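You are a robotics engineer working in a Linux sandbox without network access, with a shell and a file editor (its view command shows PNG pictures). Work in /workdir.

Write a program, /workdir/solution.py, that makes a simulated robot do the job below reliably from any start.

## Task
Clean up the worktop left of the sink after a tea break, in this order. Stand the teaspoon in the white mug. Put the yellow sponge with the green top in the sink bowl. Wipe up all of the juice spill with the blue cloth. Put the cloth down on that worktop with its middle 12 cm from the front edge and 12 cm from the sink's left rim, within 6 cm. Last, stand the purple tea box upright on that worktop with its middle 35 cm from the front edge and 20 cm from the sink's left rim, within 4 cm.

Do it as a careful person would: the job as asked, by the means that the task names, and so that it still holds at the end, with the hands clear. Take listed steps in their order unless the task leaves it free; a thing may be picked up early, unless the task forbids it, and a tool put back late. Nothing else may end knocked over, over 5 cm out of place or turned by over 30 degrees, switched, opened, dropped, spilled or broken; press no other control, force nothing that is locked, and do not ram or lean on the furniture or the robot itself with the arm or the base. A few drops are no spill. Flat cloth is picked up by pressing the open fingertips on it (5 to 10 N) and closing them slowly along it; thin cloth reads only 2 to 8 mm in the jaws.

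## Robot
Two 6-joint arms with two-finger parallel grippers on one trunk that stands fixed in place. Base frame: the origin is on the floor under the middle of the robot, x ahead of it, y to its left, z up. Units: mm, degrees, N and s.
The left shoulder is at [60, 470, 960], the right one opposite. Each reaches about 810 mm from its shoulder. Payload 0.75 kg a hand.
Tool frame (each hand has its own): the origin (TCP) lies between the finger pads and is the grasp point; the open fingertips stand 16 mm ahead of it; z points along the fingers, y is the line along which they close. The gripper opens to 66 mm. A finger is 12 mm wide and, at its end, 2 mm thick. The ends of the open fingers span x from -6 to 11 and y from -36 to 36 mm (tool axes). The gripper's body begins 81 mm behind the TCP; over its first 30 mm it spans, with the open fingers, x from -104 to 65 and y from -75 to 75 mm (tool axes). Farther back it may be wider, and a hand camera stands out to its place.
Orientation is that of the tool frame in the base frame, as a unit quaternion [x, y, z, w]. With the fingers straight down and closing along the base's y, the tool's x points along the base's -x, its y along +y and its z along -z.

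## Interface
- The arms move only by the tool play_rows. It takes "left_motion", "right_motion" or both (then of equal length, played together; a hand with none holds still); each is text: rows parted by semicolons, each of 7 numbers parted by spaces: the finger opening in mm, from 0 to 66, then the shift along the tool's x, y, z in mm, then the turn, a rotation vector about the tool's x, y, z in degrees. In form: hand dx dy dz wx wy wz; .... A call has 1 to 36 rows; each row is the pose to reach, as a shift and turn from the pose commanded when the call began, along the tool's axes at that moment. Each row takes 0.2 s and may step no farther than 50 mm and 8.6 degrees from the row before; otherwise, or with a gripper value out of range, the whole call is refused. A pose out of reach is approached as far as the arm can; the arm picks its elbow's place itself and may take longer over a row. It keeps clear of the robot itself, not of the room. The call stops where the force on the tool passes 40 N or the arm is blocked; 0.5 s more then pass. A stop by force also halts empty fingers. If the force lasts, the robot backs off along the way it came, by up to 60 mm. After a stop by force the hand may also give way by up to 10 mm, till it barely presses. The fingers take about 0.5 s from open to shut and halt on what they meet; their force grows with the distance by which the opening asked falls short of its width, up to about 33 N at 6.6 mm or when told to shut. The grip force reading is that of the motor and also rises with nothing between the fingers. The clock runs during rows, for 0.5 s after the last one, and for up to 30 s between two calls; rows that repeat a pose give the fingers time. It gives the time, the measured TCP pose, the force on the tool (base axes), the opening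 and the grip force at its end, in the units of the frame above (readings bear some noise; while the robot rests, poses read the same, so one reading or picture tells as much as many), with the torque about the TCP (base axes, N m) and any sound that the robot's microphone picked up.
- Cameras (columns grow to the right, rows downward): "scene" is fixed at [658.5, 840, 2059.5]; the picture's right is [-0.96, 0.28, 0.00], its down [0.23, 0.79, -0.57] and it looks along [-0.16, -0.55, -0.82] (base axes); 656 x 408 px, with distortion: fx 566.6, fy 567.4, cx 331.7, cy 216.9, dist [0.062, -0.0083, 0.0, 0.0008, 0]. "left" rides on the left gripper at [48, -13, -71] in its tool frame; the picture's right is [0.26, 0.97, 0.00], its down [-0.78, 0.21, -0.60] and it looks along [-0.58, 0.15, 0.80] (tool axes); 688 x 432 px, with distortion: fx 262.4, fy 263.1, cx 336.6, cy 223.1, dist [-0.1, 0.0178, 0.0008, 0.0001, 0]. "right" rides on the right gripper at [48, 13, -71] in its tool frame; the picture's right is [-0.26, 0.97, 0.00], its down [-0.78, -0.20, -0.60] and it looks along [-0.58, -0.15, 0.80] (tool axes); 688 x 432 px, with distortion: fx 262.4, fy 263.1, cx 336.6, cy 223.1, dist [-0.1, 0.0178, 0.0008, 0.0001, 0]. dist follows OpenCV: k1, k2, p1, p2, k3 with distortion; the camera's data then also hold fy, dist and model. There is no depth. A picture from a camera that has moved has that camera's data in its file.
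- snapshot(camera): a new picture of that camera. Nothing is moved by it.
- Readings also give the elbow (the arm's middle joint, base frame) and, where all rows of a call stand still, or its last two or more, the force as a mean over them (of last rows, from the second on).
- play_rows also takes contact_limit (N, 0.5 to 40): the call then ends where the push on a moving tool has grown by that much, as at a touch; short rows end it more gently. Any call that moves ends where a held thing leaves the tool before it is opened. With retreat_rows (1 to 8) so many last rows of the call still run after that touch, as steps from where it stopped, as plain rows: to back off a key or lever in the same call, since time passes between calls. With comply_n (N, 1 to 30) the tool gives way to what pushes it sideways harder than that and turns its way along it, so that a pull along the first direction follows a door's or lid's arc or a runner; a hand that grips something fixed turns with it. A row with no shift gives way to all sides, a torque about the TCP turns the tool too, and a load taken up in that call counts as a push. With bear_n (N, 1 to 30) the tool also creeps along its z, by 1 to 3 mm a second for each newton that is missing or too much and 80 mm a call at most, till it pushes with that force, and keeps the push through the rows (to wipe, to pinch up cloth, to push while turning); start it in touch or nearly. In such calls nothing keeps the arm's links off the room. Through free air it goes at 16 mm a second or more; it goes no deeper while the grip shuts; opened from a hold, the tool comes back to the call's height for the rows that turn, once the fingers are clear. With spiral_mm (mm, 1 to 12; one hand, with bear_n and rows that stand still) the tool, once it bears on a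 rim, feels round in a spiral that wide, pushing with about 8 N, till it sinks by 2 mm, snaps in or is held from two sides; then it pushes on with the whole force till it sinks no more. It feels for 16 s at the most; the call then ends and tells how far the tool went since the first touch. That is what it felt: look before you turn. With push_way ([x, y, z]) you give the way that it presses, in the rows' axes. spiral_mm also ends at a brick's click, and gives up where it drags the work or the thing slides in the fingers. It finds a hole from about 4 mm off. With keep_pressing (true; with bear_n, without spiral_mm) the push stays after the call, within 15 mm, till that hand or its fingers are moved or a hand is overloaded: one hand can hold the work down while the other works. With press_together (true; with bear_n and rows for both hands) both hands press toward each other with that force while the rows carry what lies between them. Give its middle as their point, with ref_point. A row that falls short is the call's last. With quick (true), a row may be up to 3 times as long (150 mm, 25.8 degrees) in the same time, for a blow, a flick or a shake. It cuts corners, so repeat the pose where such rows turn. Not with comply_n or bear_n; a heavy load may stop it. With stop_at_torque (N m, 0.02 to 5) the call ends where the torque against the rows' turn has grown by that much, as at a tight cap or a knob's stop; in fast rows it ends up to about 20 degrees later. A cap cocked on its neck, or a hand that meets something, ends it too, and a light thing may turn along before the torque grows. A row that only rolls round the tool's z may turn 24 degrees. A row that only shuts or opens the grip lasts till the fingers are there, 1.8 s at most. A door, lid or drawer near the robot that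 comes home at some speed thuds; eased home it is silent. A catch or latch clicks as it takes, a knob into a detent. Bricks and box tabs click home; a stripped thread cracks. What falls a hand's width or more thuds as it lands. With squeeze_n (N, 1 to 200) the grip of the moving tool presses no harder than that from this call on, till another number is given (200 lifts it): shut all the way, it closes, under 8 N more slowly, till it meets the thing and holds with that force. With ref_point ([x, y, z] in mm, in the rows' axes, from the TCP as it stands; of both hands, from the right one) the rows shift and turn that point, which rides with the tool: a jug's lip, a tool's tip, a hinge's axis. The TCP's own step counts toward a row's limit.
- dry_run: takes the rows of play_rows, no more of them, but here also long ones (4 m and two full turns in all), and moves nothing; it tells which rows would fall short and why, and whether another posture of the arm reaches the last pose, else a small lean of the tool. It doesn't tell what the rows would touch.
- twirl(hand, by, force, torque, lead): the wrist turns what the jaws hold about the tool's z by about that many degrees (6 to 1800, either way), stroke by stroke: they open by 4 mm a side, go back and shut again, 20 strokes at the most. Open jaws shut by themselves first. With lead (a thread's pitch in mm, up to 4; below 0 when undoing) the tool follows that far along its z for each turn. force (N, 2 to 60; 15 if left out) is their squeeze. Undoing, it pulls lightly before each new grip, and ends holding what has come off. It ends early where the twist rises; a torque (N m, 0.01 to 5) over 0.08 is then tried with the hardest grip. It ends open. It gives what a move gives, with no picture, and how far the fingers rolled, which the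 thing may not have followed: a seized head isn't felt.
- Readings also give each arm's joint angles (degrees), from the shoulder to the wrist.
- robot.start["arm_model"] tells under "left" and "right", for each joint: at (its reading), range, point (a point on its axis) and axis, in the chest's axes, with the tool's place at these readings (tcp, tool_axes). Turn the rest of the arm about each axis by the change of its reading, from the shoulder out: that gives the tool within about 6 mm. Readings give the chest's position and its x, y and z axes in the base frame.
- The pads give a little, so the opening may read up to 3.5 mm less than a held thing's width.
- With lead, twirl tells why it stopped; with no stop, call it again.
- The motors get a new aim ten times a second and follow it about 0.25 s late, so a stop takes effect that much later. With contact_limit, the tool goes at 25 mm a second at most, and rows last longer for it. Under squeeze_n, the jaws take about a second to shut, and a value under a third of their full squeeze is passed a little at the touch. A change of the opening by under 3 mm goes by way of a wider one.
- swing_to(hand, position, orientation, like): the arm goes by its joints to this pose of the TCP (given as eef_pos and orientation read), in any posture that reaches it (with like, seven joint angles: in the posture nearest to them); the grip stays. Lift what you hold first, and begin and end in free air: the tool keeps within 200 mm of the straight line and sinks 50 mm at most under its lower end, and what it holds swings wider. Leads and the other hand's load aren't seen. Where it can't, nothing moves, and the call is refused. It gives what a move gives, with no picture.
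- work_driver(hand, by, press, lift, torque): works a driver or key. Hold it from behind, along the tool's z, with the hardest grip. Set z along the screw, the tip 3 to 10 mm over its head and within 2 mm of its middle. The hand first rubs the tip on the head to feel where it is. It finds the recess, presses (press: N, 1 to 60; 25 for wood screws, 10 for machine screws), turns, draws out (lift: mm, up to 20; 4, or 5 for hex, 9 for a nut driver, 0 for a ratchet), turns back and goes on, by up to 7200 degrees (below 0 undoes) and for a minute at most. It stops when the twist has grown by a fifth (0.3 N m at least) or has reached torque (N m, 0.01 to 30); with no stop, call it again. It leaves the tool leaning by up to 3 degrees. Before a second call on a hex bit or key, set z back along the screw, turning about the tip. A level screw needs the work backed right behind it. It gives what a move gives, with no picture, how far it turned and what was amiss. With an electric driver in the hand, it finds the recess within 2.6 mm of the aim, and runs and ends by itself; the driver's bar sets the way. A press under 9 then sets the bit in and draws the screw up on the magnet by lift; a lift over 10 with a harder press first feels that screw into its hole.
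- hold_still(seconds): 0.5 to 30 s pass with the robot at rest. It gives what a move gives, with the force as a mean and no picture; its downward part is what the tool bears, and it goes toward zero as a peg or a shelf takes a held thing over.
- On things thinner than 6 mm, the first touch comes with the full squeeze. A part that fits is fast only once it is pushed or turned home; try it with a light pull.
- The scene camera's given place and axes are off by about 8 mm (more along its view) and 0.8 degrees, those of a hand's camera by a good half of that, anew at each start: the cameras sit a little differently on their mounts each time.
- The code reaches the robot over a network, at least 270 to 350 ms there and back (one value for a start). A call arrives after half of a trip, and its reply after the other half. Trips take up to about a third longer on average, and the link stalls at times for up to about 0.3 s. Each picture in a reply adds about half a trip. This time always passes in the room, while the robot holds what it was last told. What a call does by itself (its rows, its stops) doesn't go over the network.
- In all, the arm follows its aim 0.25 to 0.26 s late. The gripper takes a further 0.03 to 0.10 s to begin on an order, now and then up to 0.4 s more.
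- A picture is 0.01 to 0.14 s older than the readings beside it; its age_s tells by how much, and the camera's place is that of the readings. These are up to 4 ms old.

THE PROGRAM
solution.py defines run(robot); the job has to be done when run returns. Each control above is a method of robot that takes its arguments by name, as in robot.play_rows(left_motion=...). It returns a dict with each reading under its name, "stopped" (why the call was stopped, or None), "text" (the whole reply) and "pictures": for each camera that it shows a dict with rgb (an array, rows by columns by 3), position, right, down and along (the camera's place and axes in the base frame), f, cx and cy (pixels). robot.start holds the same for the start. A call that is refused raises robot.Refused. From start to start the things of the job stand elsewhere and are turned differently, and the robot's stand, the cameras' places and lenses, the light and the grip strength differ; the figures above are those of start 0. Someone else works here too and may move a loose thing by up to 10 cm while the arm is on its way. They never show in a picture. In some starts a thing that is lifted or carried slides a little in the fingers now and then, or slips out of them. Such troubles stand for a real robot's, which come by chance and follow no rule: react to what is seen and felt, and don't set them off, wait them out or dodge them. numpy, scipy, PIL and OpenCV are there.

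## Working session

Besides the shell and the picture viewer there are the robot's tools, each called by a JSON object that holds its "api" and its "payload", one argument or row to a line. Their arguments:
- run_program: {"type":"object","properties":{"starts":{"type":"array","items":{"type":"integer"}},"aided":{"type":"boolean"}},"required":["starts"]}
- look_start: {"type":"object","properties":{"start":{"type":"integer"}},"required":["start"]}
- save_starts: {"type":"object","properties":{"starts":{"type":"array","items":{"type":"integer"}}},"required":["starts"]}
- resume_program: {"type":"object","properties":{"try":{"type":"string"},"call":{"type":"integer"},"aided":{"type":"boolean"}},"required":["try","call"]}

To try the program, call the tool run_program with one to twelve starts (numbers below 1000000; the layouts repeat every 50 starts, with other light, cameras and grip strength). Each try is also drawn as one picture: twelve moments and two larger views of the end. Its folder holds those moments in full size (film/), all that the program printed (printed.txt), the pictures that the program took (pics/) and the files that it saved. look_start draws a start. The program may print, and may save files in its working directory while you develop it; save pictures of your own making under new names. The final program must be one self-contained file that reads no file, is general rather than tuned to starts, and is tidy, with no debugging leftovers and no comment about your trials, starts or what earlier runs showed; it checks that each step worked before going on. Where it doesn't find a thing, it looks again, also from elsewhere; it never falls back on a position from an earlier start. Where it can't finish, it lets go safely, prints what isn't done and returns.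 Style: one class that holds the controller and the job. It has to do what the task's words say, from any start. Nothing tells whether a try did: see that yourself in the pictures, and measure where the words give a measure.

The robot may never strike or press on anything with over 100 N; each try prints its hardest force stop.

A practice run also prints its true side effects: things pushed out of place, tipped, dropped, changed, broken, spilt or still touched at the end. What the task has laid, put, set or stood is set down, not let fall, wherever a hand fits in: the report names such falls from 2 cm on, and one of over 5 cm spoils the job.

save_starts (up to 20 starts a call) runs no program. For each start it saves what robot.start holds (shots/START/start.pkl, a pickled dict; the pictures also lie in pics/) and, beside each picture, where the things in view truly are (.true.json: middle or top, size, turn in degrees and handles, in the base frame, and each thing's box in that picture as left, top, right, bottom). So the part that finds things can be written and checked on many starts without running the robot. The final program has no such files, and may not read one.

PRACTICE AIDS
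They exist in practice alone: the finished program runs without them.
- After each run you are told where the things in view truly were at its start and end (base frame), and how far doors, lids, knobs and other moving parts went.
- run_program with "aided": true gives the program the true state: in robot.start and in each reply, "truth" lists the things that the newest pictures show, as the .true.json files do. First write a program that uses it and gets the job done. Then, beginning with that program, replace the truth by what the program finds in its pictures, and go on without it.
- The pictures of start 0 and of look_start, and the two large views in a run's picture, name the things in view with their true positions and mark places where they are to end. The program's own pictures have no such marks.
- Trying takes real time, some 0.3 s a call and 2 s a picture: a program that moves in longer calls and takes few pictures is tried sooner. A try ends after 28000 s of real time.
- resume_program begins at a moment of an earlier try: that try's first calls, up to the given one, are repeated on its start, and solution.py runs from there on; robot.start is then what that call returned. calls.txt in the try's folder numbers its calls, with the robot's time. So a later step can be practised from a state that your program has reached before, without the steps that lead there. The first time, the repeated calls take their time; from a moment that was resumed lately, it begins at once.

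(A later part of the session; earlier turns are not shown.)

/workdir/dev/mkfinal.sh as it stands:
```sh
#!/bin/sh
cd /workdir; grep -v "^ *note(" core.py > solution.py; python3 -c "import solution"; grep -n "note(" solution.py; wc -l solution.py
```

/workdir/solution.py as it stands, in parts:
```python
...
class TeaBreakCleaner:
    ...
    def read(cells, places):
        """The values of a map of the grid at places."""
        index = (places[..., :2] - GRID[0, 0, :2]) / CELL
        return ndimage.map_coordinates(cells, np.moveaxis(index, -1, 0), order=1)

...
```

```bash
cd /workdir; sh dev/mkfinal.sh; cat > dev/lint.py <<'EOF'
import ast,re
src=open('/workdir/solution.py').read(); T=ast.parse(src)
for f in ast.walk(T):
    if isinstance(f,ast.FunctionDef):
        st={n.id for n in ast.walk(f) if isinstance(n,ast.Name) and isinstance(n.ctx,ast.Store)}|{a.arg for a in f.args.args}; ld={n.id for n in ast.walk(f) if isinstance(n,ast.Name) and isinstance(n.ctx,ast.Load)}
        if st-ld-{'_','self'}: print(f.name,'unused',st-ld-{'_','self'})
        if len(re.findall(r'\b%s\b'%f.name,src))<2 and f.name!='__init__': print('uncalled',f.name)
for n in set(re.findall(r'\b[A-Z][A-Z_]+\b',src))|set(re.findall(r'self\.\w+',src)):
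    if len(re.findall(r'\b%s\b'%n.split('.')[-1],src))<2 and 'cv2.'+n not in src: print('once',n)
print([i+1 for i,l in enumerate(src.split('\n')) if len(l)>120], re.findall(r'.*(?:open\(|truth|pickle|print\().*',src))
EOF
python3 dev/lint.py; grep -n "#" solution.py | sed -n 16,80p | cut -c1-130 | grep -v -- "-----"; sed -n '/def grasps/,/def look_round/p' solution.py | head -36; sed -n '/def insert_spoon/,/def sponge_lies_at/p' solution.py
```

```text
1365 solution.py
once ZY
[] ['            print(f"{words}: {error}")', '        print("Not done: " + "; ".join(words for words, _ in steps) if steps else "The job is done.")']
92:# how far over the grip the fingers are clear of it, the squeeze, and the least width that it reads.
97:# Where a hand takes the spoon by its handle, and the room that it needs there, from the spoon's bowl.
99:# The room that the handle of a spoon in the mug may take.
265:                # A row may fall short where the wrist passes through straight; other rows get past that.
272:            # Fingers that sink into something soft, and the friction of a stretched arm, set off stops in vain.
341:            # A touch that comes this early may be no more than the joints' friction.
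657:            # Juice blotches the cloth purple and brown.
927:                # Skewed fingers turn the spoon into line, but fingers that lean sideways may roll it onto its edge.
990:            # The near view shows only a part of the thing, so two far views that agree overrule it.
1019:            # The spoon is flat, so the fingertips shut along the worktop.
1057:            # Fingertips that rise along the sponge catch on its top edge, so they leave past one of its ends.
1167:        # The bowl lies higher where the fingers have rolled the spoon onto its edge.
1197:            # From its edge the handle is a mere line, and nothing broad belongs to it.
1318:            # A pale patch is a smear of juice; one that outlasts three rounds is a shadow.
    def grasps(self, hand, part):
        """Ways to grip a part, as (cost, turn, places)."""
        pose = self.where(GRIPS[part].thing)
        options, axis = [], self.heading(pose[3])
        if part == "spoon":
            insertions = {}
            for flip, lean in product((0, 180), range(-30, 41, 10)):
                bowl = FINGERTIP + 82 * axis @ self.attitude(pose[3] + flip, lean, pose[3])
                insertions[flip, lean] = (self.plan_insertion(hand, bowl) or [70])[0]
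            for (flip, lean), insertion in insertions.items():
                base = insertion - min(insertions.values())
                base += 0.1 * abs(lean - 10) + 0.01 * min(lean, 0) ** 2 + (0 if flip else 3)
                # Skewed fingers turn the spoon into line, but fingers that lean sideways may roll it onto its edge.
                for along, side, skew in product((86, 78), (-6, 0, 6), (-10, 0, 10)):
                    turn = self.turn(side * axis) @ self.attitude(pose[3] + flip + skew, lean, pose[3] + skew)
                    cost = base + 0.25 * side ** 2 + 0.03 * skew ** 2 + 0.6 * (86 - along)
                    tip = pose[:3] - along * axis + 0.1 * (abs(side) + abs(lean)) * UP
                    options.append((cost, turn, tip - turn @ FINGERTIP))
        elif part == "spoon's neck":
            for flip, skew, lean, along in product((0, 180), range(-50, 51, 10), (10, 25, 38, 47), (40, 65, 80, 90)):
                turn, tip = self.attitude(pose[3] + flip + skew, lean), pose[:3] - along * axis
                cost = 18 + 0.003 * skew ** 2 + 0.05 * lean + 0.3 * abs(along - 80)
                options.append((cost, turn, tip - turn @ LEANING_TIP))
        elif part == "sponge":
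            for flip, lean, along in product((0, 180), range(-40, 41, 5), (0, -12, 12)):
                turn = self.attitude(pose[3] + flip, lean)
                cost = 0.003 * lean ** 2 + 0.2 * abs(along)
                options.append((cost, turn, pose[:3] + along * axis + (5 + 0.05 * abs(lean)) * UP - turn @ FINGERTIP))
        else:
            for flip, lean in product((0, 180), range(20, 60, 4)):
                turn = self.attitude(pose[3] + flip, lean)
                options.append((0.04 * (lean - 48) ** 2, turn, pose[:3] + 67 * UP))
        return [(cost, turn, [place, place + (GRIPS[part].hover + 14) * UP]) for cost, turn, place in options]

    def plan_grasp(self, hand, part):
        grip = GRIPS[part]
    def insert_spoon(self, hand):
        # The bowl lies higher where the fingers have rolled the spoon onto its edge.
        bowl = self.load[hand]["foot"] + (7 if self.width(hand) > 4 else 14) * self.load[hand]["turn"][2]
        for _ in range(3):
            mug, choice = self.where("mug"), self.plan_insertion(hand, bowl)
            if choice is None or hand == "right":
                raise RuntimeError("the spoon has to be gripped anew to go into the mug")
            _, turn, (place, _, _) = choice
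            self.travel(hand, place + 120 * UP, turn, 30, self.posture(hand, place, turn))
            self.settle(hand, place + 105 * UP)
            self.watch(mug[:3] + 60 * UP, self.spot(190, 0, 210))
            if self.where("mug") is mug:
                break
        self.move(hand, place + 21 * UP, step=12, rest=1)
        self.press(hand, place + 21 * UP, place[2] - 3, lag=3)
        self.let_go(hand, 30.0)
        self.move(hand, self.pose(hand)[0] - 45 * turn[:, 2] + 10 * UP, step=15)
        self.opening[hand] = 66.0
        self.rise(hand, 60, step=25)

    def spoon_stands(self, hand):
        """Whether the spoon's handle shows over the mug's rim."""
        rim = self.where("mug")[:3] + 110 * UP
        bearing, views = self.bearing(hand, rim), self.look_round(hand, rim)
        views.append(self.behold(hand, rim + 70 * self.heading(bearing), self.attitude(bearing + 130, 45, bearing), 90))
        return self.shows_handle(views)

    def shows_handle(self, views):
        mug, proofs = self.where("mug"), []
        mug = self.places["mug"] = self.refine("mug", mug, views, [self.evidence(view, "mug") for view in views])
        for view in views:
            # From its edge the handle is a mere line, and nothing broad belongs to it.
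            line = cv2.dilate(self.evidence(view, "handle")[0], np.ones((5, 5)))
            broad = ndimage.distance_transform_edt(np.isin(self.colours(view), [GREY, BROWN, STREAK])) > 9
            proofs.append([np.where(ndimage.distance_transform_edt(~broad) > 15, line, 0)])
        poses = [np.r_[mug[:3], heading] for heading in range(0, 360, 2)]
        pose = self.refine("handle", max(poses, key=lambda p: self.fit("handle", p, views, proofs)), views, proofs)
        shown, agreement = self.support("handle", pose, views, proofs)
        return shown > 0.4 and agreement > 0.5 and np.linalg.norm(pose[:3] - mug[:3]) < 15

    def stand_spoon(self):
        self.park("right")
        if "spoon" in self.places or not self.spoon_stands("left"):
            ways = [("left", "spoon"), ("left", "spoon's neck"), ("right", "spoon's neck")]
            hand, part = min(ways, key=lambda way: (self.plan_grasp(*way) or [np.inf])[0] + 15 * ("right" in way))
            self.park(OTHER[hand])
            self.pick(hand, part)
            self.insert_spoon(hand)
            self.park("right")
            if not self.spoon_stands("left"):
                raise RuntimeError("the spoon is not to be seen in the mug")
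        self.places.pop("spoon", None)
        self.wanted.remove("spoon")

    def sponge_lies_at(self, goal):
```

```bash
cd /workdir && wc -l solution.py && python3 dev/lint.py; grep -n "note(\|truth\|pickle\|open(" solution.py | head; python3 -c "import solution"; ls
```

```text
1365 solution.py
once ZY
[] ['            print(f"{words}: {error}")', '        print("Not done: " + "; ".join(words for words, _ in steps) if steps else "The job is done.")']
cache
core.py
dev
pics
runs
shots
solution.py
start0
v
```

```bash
cd /workdir && sed -n 1,480p solution.py
```

```text
"""Clears the worktop after a tea break: spoon, sponge, spill, cloth, tea box."""
from collections import namedtuple
from itertools import product

import cv2
import numpy as np
from scipy import ndimage
from scipy.optimize import least_squares
from scipy.spatial import ConvexHull
from scipy.spatial.transform import Rotation

# Where things are to end: mm from the front edge and from the sink's left rim.
CLOTH_GOAL, BOX_GOAL = (120, 120), (350, 200)
SINK_DEPTH = 138
ATTEMPTS = 6

HANDS = ("left", "right")
OTHER = {"left": "right", "right": "left"}
JOINTS = [0, 1, 3, 4, 5, 6]
UP = np.array([0.0, 0.0, 1.0])
# Degrees by which the joints trail their command: against their motion, and under the arm's weight.
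FRICTION = np.array([0.11, 0.45, 0.34, 0.12, 0.18, 0.17])
SAG = np.array([0.0, 0.05, 0.4, 0.0, 0.0, 0.0])
SHOULDER_FRICTION_PER_MM, SHOULDER_SAG_PER_MM = 0.00102, 0.00247
# The straighter the elbow (degrees), the more of the joints' friction reads as a force on the tool.
LEAST_ELBOW, EASY_ELBOW = 39.0, 52.0
# Likely errors of an arm: six joints (degrees), camera place (mm), camera axes (degrees), shoulder place (mm).
OFFSET_SPREAD = [1.5, 0.4, 0.5, 3, 3, 3, 5, 5, 6, 0.4, 0.4, 0.4, 3, 3, 2]
# Straight edges of the outline of an open finger, in the tool frame.
FINGER_EDGES = np.array([[[14.5, 48.3, -15], [8.9, 37.3, 12]],
                         [[5.5, 33.0, 15.7], [1.0, 33.0, 15.7]],
                         [[-2.7, 33.3, 12], [-12.4, 36.0, -15]]])
# Views of the first look round: x, y, z, heading of the hand, outward lean, sideways lean.
SURVEY = {
    "left": [(330, 330, 1140, 10, 0, 0), (330, 150, 1140, -10, 5, 0), (420, 110, 1080, -70, 5, 12),
             (480, 300, 1130, -100, 5, -5), (400, 420, 1080, -50, -8, 10), (520, 260, 1100, -20, 20, -10),
             (470, 160, 1105, 50, 12, 0), (420, 260, 1070, 100, -5, 10), (380, 200, 1150, 25, 10, -12)],
    "right": [(310, -330, 1140, 0, 0, 0), (420, -200, 1090, -70, 0, 10), (330, -130, 1130, -15, 5, -10),
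              (400, -20, 1090, 20, 20, 8), (460, -160, 1115, 90, 12, 0), (380, -120, 1060, 130, -5, -10),
              (350, -250, 1120, 55, 10, 10)],
}
PARK = {"left": (270, 480, 1130), "right": (270, -420, 1130)}

# What a pixel shows. GREY is the warm grey of china, steel and tea bags; BARE is the bluish worktop;
# a STREAK is too thin to show a tint of its own.
HIDDEN, BARE, GREY, BROWN, JUICE, YELLOW, GREEN, BLUE, PURPLE, STREAK = range(10)
# Corners of a shut finger's cross-sections from its tip to its root, in the tool frame.
FINGER = np.array([[[x, y, z] for x in span for y in (0, thick)] for z, span, thick in
                   ((16.5, (-3, 10), 3), (-15, (-13, 15), 16), (-45, (-23, 23), 30), (-75, (-30, 30), 40))], float)
# The middle of the fingertips, and where they touch the worktop when the hand leans.
FINGERTIP, LEANING_TIP = np.array([[3.0, 0.0, 16.0], [8.0, 0.0, 16.0]])
CELL = 4.0
GRID = np.dstack([*np.mgrid[180:900:CELL, -520:760:CELL], np.zeros((180, 320))])


def slab(length, width, height, corner=1.0, ahead=0.0):
    """Points round a level rectangle with round corners."""
    around = np.radians(np.arange(11.25, 360, 22.5))
    ways = np.c_[np.cos(around), np.sin(around)]
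    flat = np.sign(ways) * [length / 2 - corner, width / 2 - corner] + corner * ways + [ahead, 0]
    flat = np.concatenate([np.linspace(a, b, int(np.linalg.norm(b - a) / 20) + 1, endpoint=False)
                           for a, b in zip(flat, np.roll(flat, -1, 0))])
    return np.c_[flat, np.full(len(flat), height)]


def solid(*slabs):
    return np.concatenate([slab(*sizes) for sizes in slabs])


# Each thing as layers: the colours of a layer, and the convex pieces whose outline has these colours.
THINGS = {
    "tea box": [([GREY, BROWN, JUICE, PURPLE], [solid((136, 64, 0), (136, 64, 35), (139, 56, 77))]),
                ([GREY, BROWN, JUICE], [solid((137, 54, 77))])],
    "mug": [([GREY, BROWN], [solid((74, 74, 3, 37), (78, 78, 40, 39), (78, 78, 94, 39)),
                             solid((26, 12, 82, 4, 50), (36, 12, 73, 4, 54)),
                             solid((10, 12, 73, 4, 67), (10, 12, 52, 4, 73), (10, 12, 36, 4, 68)),
                             solid((10, 12, 36, 4, 68), (14, 12, 12, 4, 42))])],
    "sponge": [([GREEN, YELLOW], [solid((92, 62, 2, 5), (92, 62, 30, 5))])],
    "spoon": [([GREY, BROWN, STREAK], [solid((47, 8, 8, 4), (32, 28, 7, 14)),
                                       solid((4, 4, 10, 2, -22), (8, 4, 13, 2, -33), (8, 4, 8, 2, -62)),
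                                       solid((8, 6, 7, 3, -70), (8, 8, 5, 3, -92), (8, 7, 2, 3, -108))])],
}
# What shows of a spoon that stands in the mug, from the mug's foot.
SPOON_HANDLE = [([GREY, BROWN, STREAK], [solid((4, 6, 100, 2, 37), (4, 7, 127, 2, 49))])]
SPONGE_ON_ITS_SIDE = [([GREEN, YELLOW], [solid((92, 30, 2, 5), (92, 30, 64, 5))])]
# The rail, the camera bar and the wrist of a hand, in the tool frame.
HAND = solid((64, 150, -81, 8), (64, 150, -115, 8), (169, 70, -81, 8, -20), (169, 70, -125, 8, -20),
             (8, 60, -58, 3, 61), (20, 60, -70, 3, 57), (80, 80, -160, 40), (80, 80, -200, 40), (80, 80, -235, 40))
# The plate and the post on which an arm stands, from its shoulder.
STAND = [solid((400, 1000, -120, 1, -60), (400, 1000, -70, 1, -60)), solid((200, 200, -70, 100), (130, 130, 45, 65))]
# How each part is gripped: the thing that it belongs to, the opening on the way to it,
# how far over the grip the fingers are clear of it, the squeeze, and the least width that it reads.
Grip = namedtuple("Grip", "thing opening hover squeeze least")
GRIPS = {"spoon": Grip("spoon", 28.0, 20, 200, 0.7), "spoon's neck": Grip("spoon", 61.0, 20, 200, 0.7),
         "sponge": Grip("sponge", 66.0, 35, 4, 15.0), "cloth": Grip("cloth", 66.0, 20, 200, 1.2),
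         "tea box": Grip("tea box", 66.0, 38, 18, 54.0)}
# Where a hand takes the spoon by its handle, and the room that it needs there, from the spoon's bowl.
HAND_ON_SPOON = np.r_[[FINGERTIP], HAND, solid((28, 60, -15), (46, 88, -45))] * [1, 1, -1] + [-89, 0, 16]
# The room that the handle of a spoon in the mug may take.
SPOON_IN_MUG = solid((78, 78, 94, 39), (120, 120, 130, 60), (90, 90, 142, 45))


class TeaBreakCleaner:
    """The controller of both arms, the perception and the job. What goes amiss raises a RuntimeError."""

    def __init__(self, robot):
        self.robot = robot
        self.state = robot.start
        self.model, self.mount, self.offset, self.opening, self.fingers = {}, {}, {}, {}, {}
        self.aim, self.way, self.attitudes = {}, {}, {}
        self.views, self.cast, self.places, self.load = [], {}, {}, {}
        self.cloth = self.spill = self.soiled = self.corner = self.worktop = self.sink = None
        self.shapes, self.wanted = dict(THINGS, handle=SPOON_HANDLE), list(THINGS)
        self.top, self.attempt = 850.0, 0
        chest, axes = np.array(self.state["chest position"]), np.array(self.state["chest axes"])
        for hand in HANDS:
            given = self.state["arm_model"][hand]
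            axis = np.array(given["axis"])[JOINTS] @ axes
            self.model[hand] = dict(
                at=np.array(given["at"])[JOINTS], range=np.array(given["range"])[JOINTS],
                point=np.array(given["point"])[JOINTS] @ axes + chest,
                axis=axis / np.linalg.norm(axis, axis=1, keepdims=True),
                tcp=np.array(given["tcp"]) @ axes + chest, tool=self.frame(np.array(given["tool_axes"]) @ axes))
            self.model[hand]["upright"] = self.chain(hand, np.zeros(6))
            place, turn = self.read_pose(hand)
            picture = self.state["pictures"][hand]
            self.mount[hand] = (turn.T @ (picture["position"] - place), turn.T @ self.camera_axes(picture))
            self.offset[hand] = np.zeros(15)
            self.opening[hand] = 66.0
            self.aim[hand], self.way[hand], self.attitudes[hand] = self.motors(hand), np.zeros(6), turn

    # ------------------------------------------------------------------ geometry

    @staticmethod
    def turn(vector):
        """Rotation matrices of rotation vectors in degrees."""
        return Rotation.from_rotvec(vector, degrees=True).as_matrix()

    @staticmethod
    def turn_vector(matrix):
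        return Rotation.from_matrix(matrix).as_rotvec(degrees=True)

    @staticmethod
    def frame(axes):
        """The rotation matrix nearest to three rounded axes."""
        u, _, vt = np.linalg.svd(np.array(axes, float).T)
        return u @ vt

    def camera_axes(self, picture):
        return self.frame([picture["right"], picture["down"], picture["along"]])

    @staticmethod
    def heading(degrees):
        return np.array([np.cos(np.radians(degrees)), np.sin(np.radians(degrees)), 0.0])

    @staticmethod
    def angle(vector):
        return np.degrees(np.arctan2(vector[1], vector[0]))

    def bearing(self, hand, place):
        """Direction from the shoulder to a place, seen from above."""
        return self.angle(np.asarray(place[:2]) - self.model[hand]["point"][0, :2])

    def attitude(self, heading, lean=0.0, toward=None):
        """Fingers down with the camera facing `heading`, then leant so that they point `toward`."""
        toward = heading if toward is None else toward
        return self.turn(lean * self.heading(toward - 90)) @ self.turn(heading * UP) @ np.diag([-1.0, 1.0, -1.0])

    # ---------------------------------------------------------------- kinematics

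    def chain(self, hand, joints):
        """Tool place and axes, joint axes and joint points for joint angles (..., 6)."""
        model = self.model[hand]
        change = np.asarray(joints) - model["at"]
        turns = self.turn((change[..., None] * model["axis"]).reshape(-1, 3)).reshape(change.shape + (3, 3))
        total = np.broadcast_to(np.eye(3), change.shape[:-1] + (3, 3))
        place, axes, points = np.zeros(change.shape[:-1] + (3,)), [], []
        for j, link in enumerate(np.diff(model["point"], axis=0, prepend=0)):
            place = place + total @ link
            points.append(place)
            axes.append(total @ model["axis"][j])
            total = total @ turns[..., j, :, :]
        place = place + total @ (model["tcp"] - model["point"][-1])
        return place, total @ model["tool"], np.stack(axes, -2), np.stack(points, -2)

    def solve(self, hand, place, turn):
        """The elbow-up joint angles for a tool pose; the arm is stretched toward one that lies too far."""
        tcp, _, axes, (_, shoulder, elbow, _, wrist, _) = self.model[hand]["upright"]
        upper, fore, tool = np.linalg.norm([elbow - shoulder, wrist - elbow, tcp - wrist], axis=1)
        x, y, z = place - tool * turn[:, 2] - shoulder
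        bend = np.arccos(min((x * x + y * y + z * z - upper ** 2 - fore ** 2) / (2 * upper * fore), 1))
        lift = np.arctan2(np.hypot(x, y), z) - np.arctan2(fore * np.sin(bend), upper + fore * np.cos(bend))
        swing, kink = np.arctan2(y, x), np.arcsin((elbow - shoulder)[0] / upper)
        rest = Rotation.from_euler("ZY", [swing, lift + bend]).as_matrix().T @ turn
        joints = [swing, lift - kink, bend + kink, np.arctan2(rest[1, 2], rest[0, 2]),
                  np.arccos(min(rest[2, 2], 1)), np.arctan2(rest[2, 1], -rest[2, 0])]
        return np.degrees(joints) * axes.sum(1).round()

    def posture(self, hand, place, turn, near=None, elbow=LEAST_ELBOW):
        """Motor angles that truly put the tool at a pose, with the wrist as in `near`; None if there are none."""
        joints = self.solve(hand, place - self.offset[hand][12:], turn)
        both = np.array([joints, joints * [1, 1, 1, 1, -1, 1] + [0, 0, 0, 180, 0, 180]]) - self.offset[hand][:6]
        both = (both + 180) % 360 - 180
        motors = both[int(abs(joints[3]) > 130) if near is None else np.abs(both - near)[:, 3].argmin()]
        low, high = self.model[hand]["range"].T
        inside = np.all(motors > low + 3) and np.all(motors < high - 3) and motors[2] > elbow
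        return motors if inside and (near is None or np.abs(motors - near).max() < 180) else None

    def read_pose(self, hand):
        turn = Rotation.from_quat(self.state[hand + "_orientation"]).as_matrix()
        return np.array(self.state[hand + "_eef_pos"]), turn

    def motors(self, hand, pose=None):
        """Motor angles, made finer by the read tool pose."""
        joints = np.array(self.state[hand + "_joint angles"])[JOINTS]
        place, turn = pose or self.read_pose(hand)
        for _ in range(2):
            now, now_turn, axes, points = self.chain(hand, joints)
            error = np.r_[place - now, 200 * np.radians(self.turn_vector(turn @ now_turn.T))]
            slopes = np.c_[np.cross(axes, now - points), 200 * axes]
            joints = joints + np.degrees(np.linalg.solve(slopes @ slopes.T + 100 * np.eye(6), slopes @ error))
        return joints

    def pose(self, hand):
        """Where the tool truly is."""
        place, turn = self.chain(hand, self.motors(hand) + self.offset[hand][:6])[:2]
        return place + self.offset[hand][12:], turn

    # -------------------------------------------------------------------- motion

    def command(self, hand, joints, way):
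        """The tool pose to ask for, so that joints which turn `way` come to rest at these angles."""
        reach = np.linalg.norm((self.chain(hand, joints)[0] - self.model[hand]["point"][0])[:2])
        friction, sag = FRICTION.copy(), SAG.copy()
        friction[1] += SHOULDER_FRICTION_PER_MM * reach
        sag[1] += SHOULDER_SAG_PER_MM * reach
        return joints + way * friction - sag

    def play(self, hand, path, rest=0, **options):
        """Runs the motors through a list of angles, a row each."""
        anchor, way = self.aim[hand], self.way[hand]
        stages = [(anchor, way)]
        for joints in path:
            moved = np.abs(joints - anchor) > 0.06
            new_way, anchor = np.where(moved, np.sign(joints - anchor), way), np.where(moved, joints, anchor)
            if np.any(new_way[1:3] != way[1:3]):
                stages.append((stages[-1][0], new_way))
            way = new_way
            stages.append((joints, way))
        stages += stages[-1:] * rest
        stops = 0
        while len(stages) > 1:
            places, turns = self.chain(hand, np.array([self.command(hand, *stage) for stage in stages[:37]]))[:2]
            rows = np.c_[(places - places[0]) @ turns[0], self.turn_vector(turns[0].T @ turns)][1:]
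            rows = rows[np.cumsum(np.linalg.norm(rows[:, 3:], axis=1) > 160) == 0]
            text = "; ".join(" ".join(f"{value:.2f}" for value in (self.opening[hand], *row)) for row in rows)
            self.state = self.robot.play_rows(**{hand + "_motion": text}, **options)
            stop = self.state["stopped"]
            place, turn = self.read_pose(hand)
            misses = np.linalg.norm(places - place, axis=1) + 200 * np.linalg.norm(turns - turn, axis=(1, 2))
            reached = misses.argmin()
            if stop:
                stops, stages = stops + 1, [(self.motors(hand), np.zeros(6))] + stages[reached:]
            elif "out of reach" in self.state["text"]:
                # A row may fall short where the wrist passes through straight; other rows get past that.
                stops, stages, now = stops + 1, stages[min(reached + 4, len(stages) - 1):], self.motors(hand)
                detour = [now, *self.route(hand, now, stages[0][0], 16 / stops)[:-1]]
                stages = [(joints, stages[0][1]) for joints in detour] + stages
            else:
                stages = stages[len(rows):]
            self.aim[hand], self.way[hand] = stages[0]
            # Fingers that sink into something soft, and the friction of a stretched arm, set off stops in vain.
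            if stops > 3 or stop and len(path) and not ("force" in stop and self.aim[hand][2] < EASY_ELBOW):
                self.attitudes[hand] = self.pose(hand)[1]
                raise RuntimeError(f"the {hand} arm was stopped: {stop or 'a pose is out of reach'}")
            if hand in self.load and not self.holds(hand):
                self.attitudes[hand] = self.pose(hand)[1]
                raise RuntimeError(f"the {self.load[hand]['name']} has left the fingers")

    def route(self, hand, start, goal, step=35.0, bow=0.0):
        """Motor angles, `step` mm or 7 degrees apart, that take the tool along a line bowed to its left.

        A load whose tilt matters keeps it on the way, if it has about the same one at both ends.
        """
        share = np.linspace(0, 1, 40)[:, None]
        joints = start + share * (goal - start) + self.offset[hand][:6]
        places, turns = self.chain(hand, joints)[:2]
        span, ups = places[-1] - places[0], turns[:, 2]
        line = places[0] + share * span + bow * np.sin(np.pi * share) * self.heading(self.angle(span) + 90)
        if hand in self.load and self.load[hand]["name"] != "sponge" and ups[0] @ ups[-1] > 0.8:
            ups = ups[0] + share * (ups[-1] - ups[0])
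        for _ in range(8):
            places, turns, axes, points = self.chain(hand, joints)
            errors = np.c_[line - places, 200 * np.cross((turns @ ups[..., None])[..., 0], UP)]
            slopes = np.dstack([np.cross(axes, places[:, None] - points), 200 * axes * [1, 1, 0]])
            change = np.linalg.solve(slopes @ slopes.transpose(0, 2, 1) + 900 * np.eye(6), slopes @ errors[..., None])
            joints = joints + np.degrees(change[..., 0])
        swings = np.linalg.norm(self.turn_vector(turns[1:] @ turns[:-1].transpose(0, 2, 1)), axis=1)
        lengths = np.linalg.norm(np.diff(places, axis=0), axis=1)
        rows = np.r_[0, np.cumsum(np.max([lengths / step, swings / 7, np.abs(np.diff(joints[:, 3])) / 8], 0) + 1e-6)]
        marks = np.linspace(0, rows[-1], int(rows[-1]) + 2)[1:]
        return np.array([np.interp(marks, rows, angles) for angles in joints.T]).T - self.offset[hand][:6]

    def move(self, hand, place, turn=None, step=35.0, pressing=False, **options):
        """Takes the tool straight to a pose. A pressing tool goes on from where it was sent, not from where it is."""
        if not pressing:
            self.aim[hand] = self.motors(hand)
        turn = self.attitudes[hand] if turn is None else turn
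        goal = self.posture(hand, place, turn, self.aim[hand], LEAST_ELBOW - 10)
        if goal is None:
            raise RuntimeError(f"the {hand} hand cannot reach {np.round(place)}")
        self.attitudes[hand] = turn
        self.play(hand, self.route(hand, self.aim[hand], goal, step), **options)

    def settle(self, hand, place):
        """Comes down to a place in two moves, so that the second mends what the soft joints leave of the first."""
        for height in (6, 0):
            self.move(hand, place + height * UP, step=8, rest=1)

    def press(self, hand, place, lowest, lag=4.0):
        """Lowers the tool from the place that it was last sent to, till something holds it back by `lag` mm.

        Gives the place that it is sent to then, or None where it gets to the lowest height unhindered.
        """
        aim, least = np.array(place, float), np.inf
        while True:
            height = self.pose(hand)[0][2]
            least = min(least, height - aim[2])
            if height - aim[2] > least + lag:
                return aim
            if height < lowest + 1:
                return None
            aim[2] -= 3
            self.move(hand, aim, rest=1, pressing=True)

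    def lower(self, hand, place, start, early):
        """Lowers the tool from a height over a place till it bears; gives the place that it is sent to then."""
        self.move(hand, place + start * UP, step=8, rest=1)
        aim = self.press(hand, place + start * UP, place[2] - 12)
        if self.pose(hand)[0][2] > place[2] + early:
            # A touch that comes this early may be no more than the joints' friction.
            aim = self.press(hand, aim, place[2] - 12)
        return aim

    def grip(self, hand, opening, rows=1, **options):
        """Sets the opening of the fingers with the arm at rest."""
        self.opening[hand] = opening
        self.play(hand, [], rest=rows, **options)

    def width(self, hand):
        return self.state[hand + "_gripper_width"]

    # ------------------------------------------------------------------ planning

    def body(self, hand, motors, opening=None, loaded=True):
        """Points on the hand, its load and the forearm, for a list of motor angles."""
        places, turns, _, points = self.chain(hand, np.array(motors) + self.offset[hand][:6])
        half = (self.width(hand) if opening is None else opening) / 2
        finger = np.linspace(FINGER[:-1], FINGER[1:], 3).reshape(-1, 3) + [0, half, 0]
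        own = [HAND, finger, finger * [1, -1, 1]]
        own += [self.load[hand]["points"]] if loaded and hand in self.load else []
        cloud = places[:, None] + np.concatenate(own) @ turns.transpose(0, 2, 1)
        forearm = np.linspace(points[:, 2], points[:, 4], 12) - 45 * UP
        return np.r_[cloud.reshape(-1, 3), forearm.reshape(-1, 3)] + self.offset[hand][12:]

    def obstacles(self, hand, but=None):
        """The bounding planes of each piece that a hand has to keep clear of."""
        pieces = self.pieces(but) + [piece + self.model[hand]["point"][1] for piece in STAND]
        if "mug" in self.places and "spoon" not in [*self.places, *(load["name"] for load in self.load.values())]:
            pieces += self.placed([SPOON_IN_MUG], self.places["mug"])
        if hand == "right" and self.sink is not None:
            pieces += [self.spot(*np.meshgrid(depths, lefts, (-200, 0))).reshape(-1, 3)
                       for depths, lefts in (((0, self.sink + 40), (-600, 0)), ((0, 600), (-55, 0)))]
        other = self.body(OTHER[hand], [self.motors(OTHER[hand])])
        return ([np.unique(ConvexHull(piece).equations.round(3), axis=0) for piece in pieces]
                + [ConvexHull(other[::7]).equations - [0, 0, 0, 30]])

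    @staticmethod
    def clearance(points, obstacles):
        return min(((points @ planes[:, :3].T + planes[:, 3]).max(1).min() for planes in obstacles), default=np.inf)

    def lifted(self, hand, place, turn, height, near=None, elbow=EASY_ELBOW):
        """The place at a height over this one, drawn toward the shoulder as far as the arm needs."""
        for inward in range(0, 300, 6):
            above = np.r_[place[:2], max(height, place[2])] - inward * self.heading(self.bearing(hand, place))
            if self.posture(hand, above, turn, near, elbow) is not None:
                return above
        raise RuntimeError(f"the {hand} hand cannot get above {np.round(place)}")

    def raised(self, hand, motors, height):
        """The motor angles that take the tool up to a height from these."""
        place, turn = self.chain(hand, motors + self.offset[hand][:6])[:2]
        place = place + self.offset[hand][12:]
        elbow = np.interp(height - place[2], (20, 120), (min(motors[2] - 1, LEAST_ELBOW), EASY_ELBOW))
        return self.posture(hand, self.lifted(hand, place, turn, height, motors, elbow), turn, motors, elbow)

    def rise(self, hand, by, step=15.0):
        place, turn = self.pose(hand)[0], self.attitudes[hand]
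        self.move(hand, self.lifted(hand, place, turn, place[2] + by, self.motors(hand), LEAST_ELBOW - 2), turn, step)

    def travel(self, hand, place, turn, step=35.0, near=None):
        """Takes the tool to a pose, round the things on the way or as far over them as it has to be."""
        ends = self.motors(hand), self.posture(hand, place, turn, near)
        if ends[1] is None:
            raise RuntimeError(f"the {hand} hand cannot reach {np.round(place)}")
        obstacles, (low, high) = self.obstacles(hand), self.model[hand]["range"].T
        levels, best, most = (self.pose(hand)[0][2], place[2]), None, -np.inf
        first, last = (min(self.clearance(self.body(hand, [end]), obstacles) - 3, 12) for end in ends)
        heights = np.arange(min(levels), max(self.top + 280, *levels) + 1, 20)
        for height, bow in product(heights, (0, 50, -50) if hand in self.load else (0,)):
            tops = [self.raised(hand, end, height) for end in ends]
            legs = [(self.route(hand, ends[0], tops[0], step), first)] if height > levels[0] else []
            legs.append((self.route(hand, *tops, step, bow), 15))
            legs += [(self.route(hand, tops[1], ends[1], step), last)] if height > levels[1] else []
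            path = np.concatenate([leg for leg, _ in legs])
            margin = min(*(self.clearance(self.body(hand, leg), obstacles) - room for leg, room in legs),
                         5 * np.minimum(path - low, high - path).min(),
                         2 * (path[:, 2].min() - min(ends[0][2], ends[1][2], tops[0][2], tops[1][2], EASY_ELBOW) + 3))
            if margin > most:
                best, most = path, margin
            if margin > 0:
                break
        self.aim[hand], self.attitudes[hand] = ends[0], turn
        self.play(hand, best, rest=1)

    def park(self, hand):
        if np.linalg.norm(self.pose(hand)[0] - PARK[hand]) > 40:
            self.travel(hand, np.array(PARK[hand]), self.attitude(0), step=40)

    def choose(self, hand, options, obstacles, room=15.0, **form):
        """Of options (cost, turn, places), the cheapest that is in easy reach and has room; None if there is none.

        Each new attempt at a step weighs them a little differently.
        """
        best, least = None, np.inf
        whims = np.random.default_rng(self.attempt).uniform(0, 1.5 * self.attempt, len(options))
        for cost, index in sorted((option[0] + whim, i) for i, (option, whim) in enumerate(zip(options, whims))):
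            if cost >= least:
                break
            _, turn, places = options[index]
            motors = [None]
            for place in places:
                motors.append(self.posture(hand, place, turn, motors[-1]))
                if motors[-1] is None:
                    break
            else:
                _, _, elbow, twist, bend, roll = np.abs(motors[1:]).T
                strains = [EASY_ELBOW - elbow.min(), elbow.max() - 138, 20 - bend.min(), roll.max() - 143]
                cost += (np.maximum(strains, 0) ** 2).sum() / 30 + 0.02 * (twist.max() + roll.max())
                if cost < least:
                    free = self.clearance(self.body(hand, motors[1:], **form), obstacles)
                    cost += max(room - free, 0) ** 2 / 8
                    if cost < least and free > -12:
                        best, least = (cost, turn, places), cost
        return best

    # ------------------------------------------------------------------- cameras

    def look(self, hand):
        """A new view of a hand's camera."""
        view = dict(self.robot.snapshot(camera=hand)["pictures"][hand], hand=hand, opening=self.width(hand))
        shift, axes = self.mount[hand]
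        turn = self.camera_axes(view) @ axes.T
        view["motors"] = self.motors(hand, (view["position"] - turn @ shift, turn))
        view["eye"], view["axes"] = self.camera_pose(hand, view["motors"], self.offset[hand])
        return view

    def true_mount(self, hand, offset):
        shift, axes = self.mount[hand]
        return shift + offset[6:9], self.turn(offset[9:12]) @ axes

    def camera_pose(self, hand, motors, offset):
        place, turn = self.chain(hand, motors + offset[:6])[:2]
        shift, axes = self.true_mount(hand, offset)
        return place + offset[12:] + turn @ shift, turn @ axes

    @staticmethod
    def project(view, points, camera=None):
        """Pixels (..., 2) of points (..., 3); far outside the picture for what is out of view."""
        eye, axes = camera or (view["eye"], view["axes"])
```

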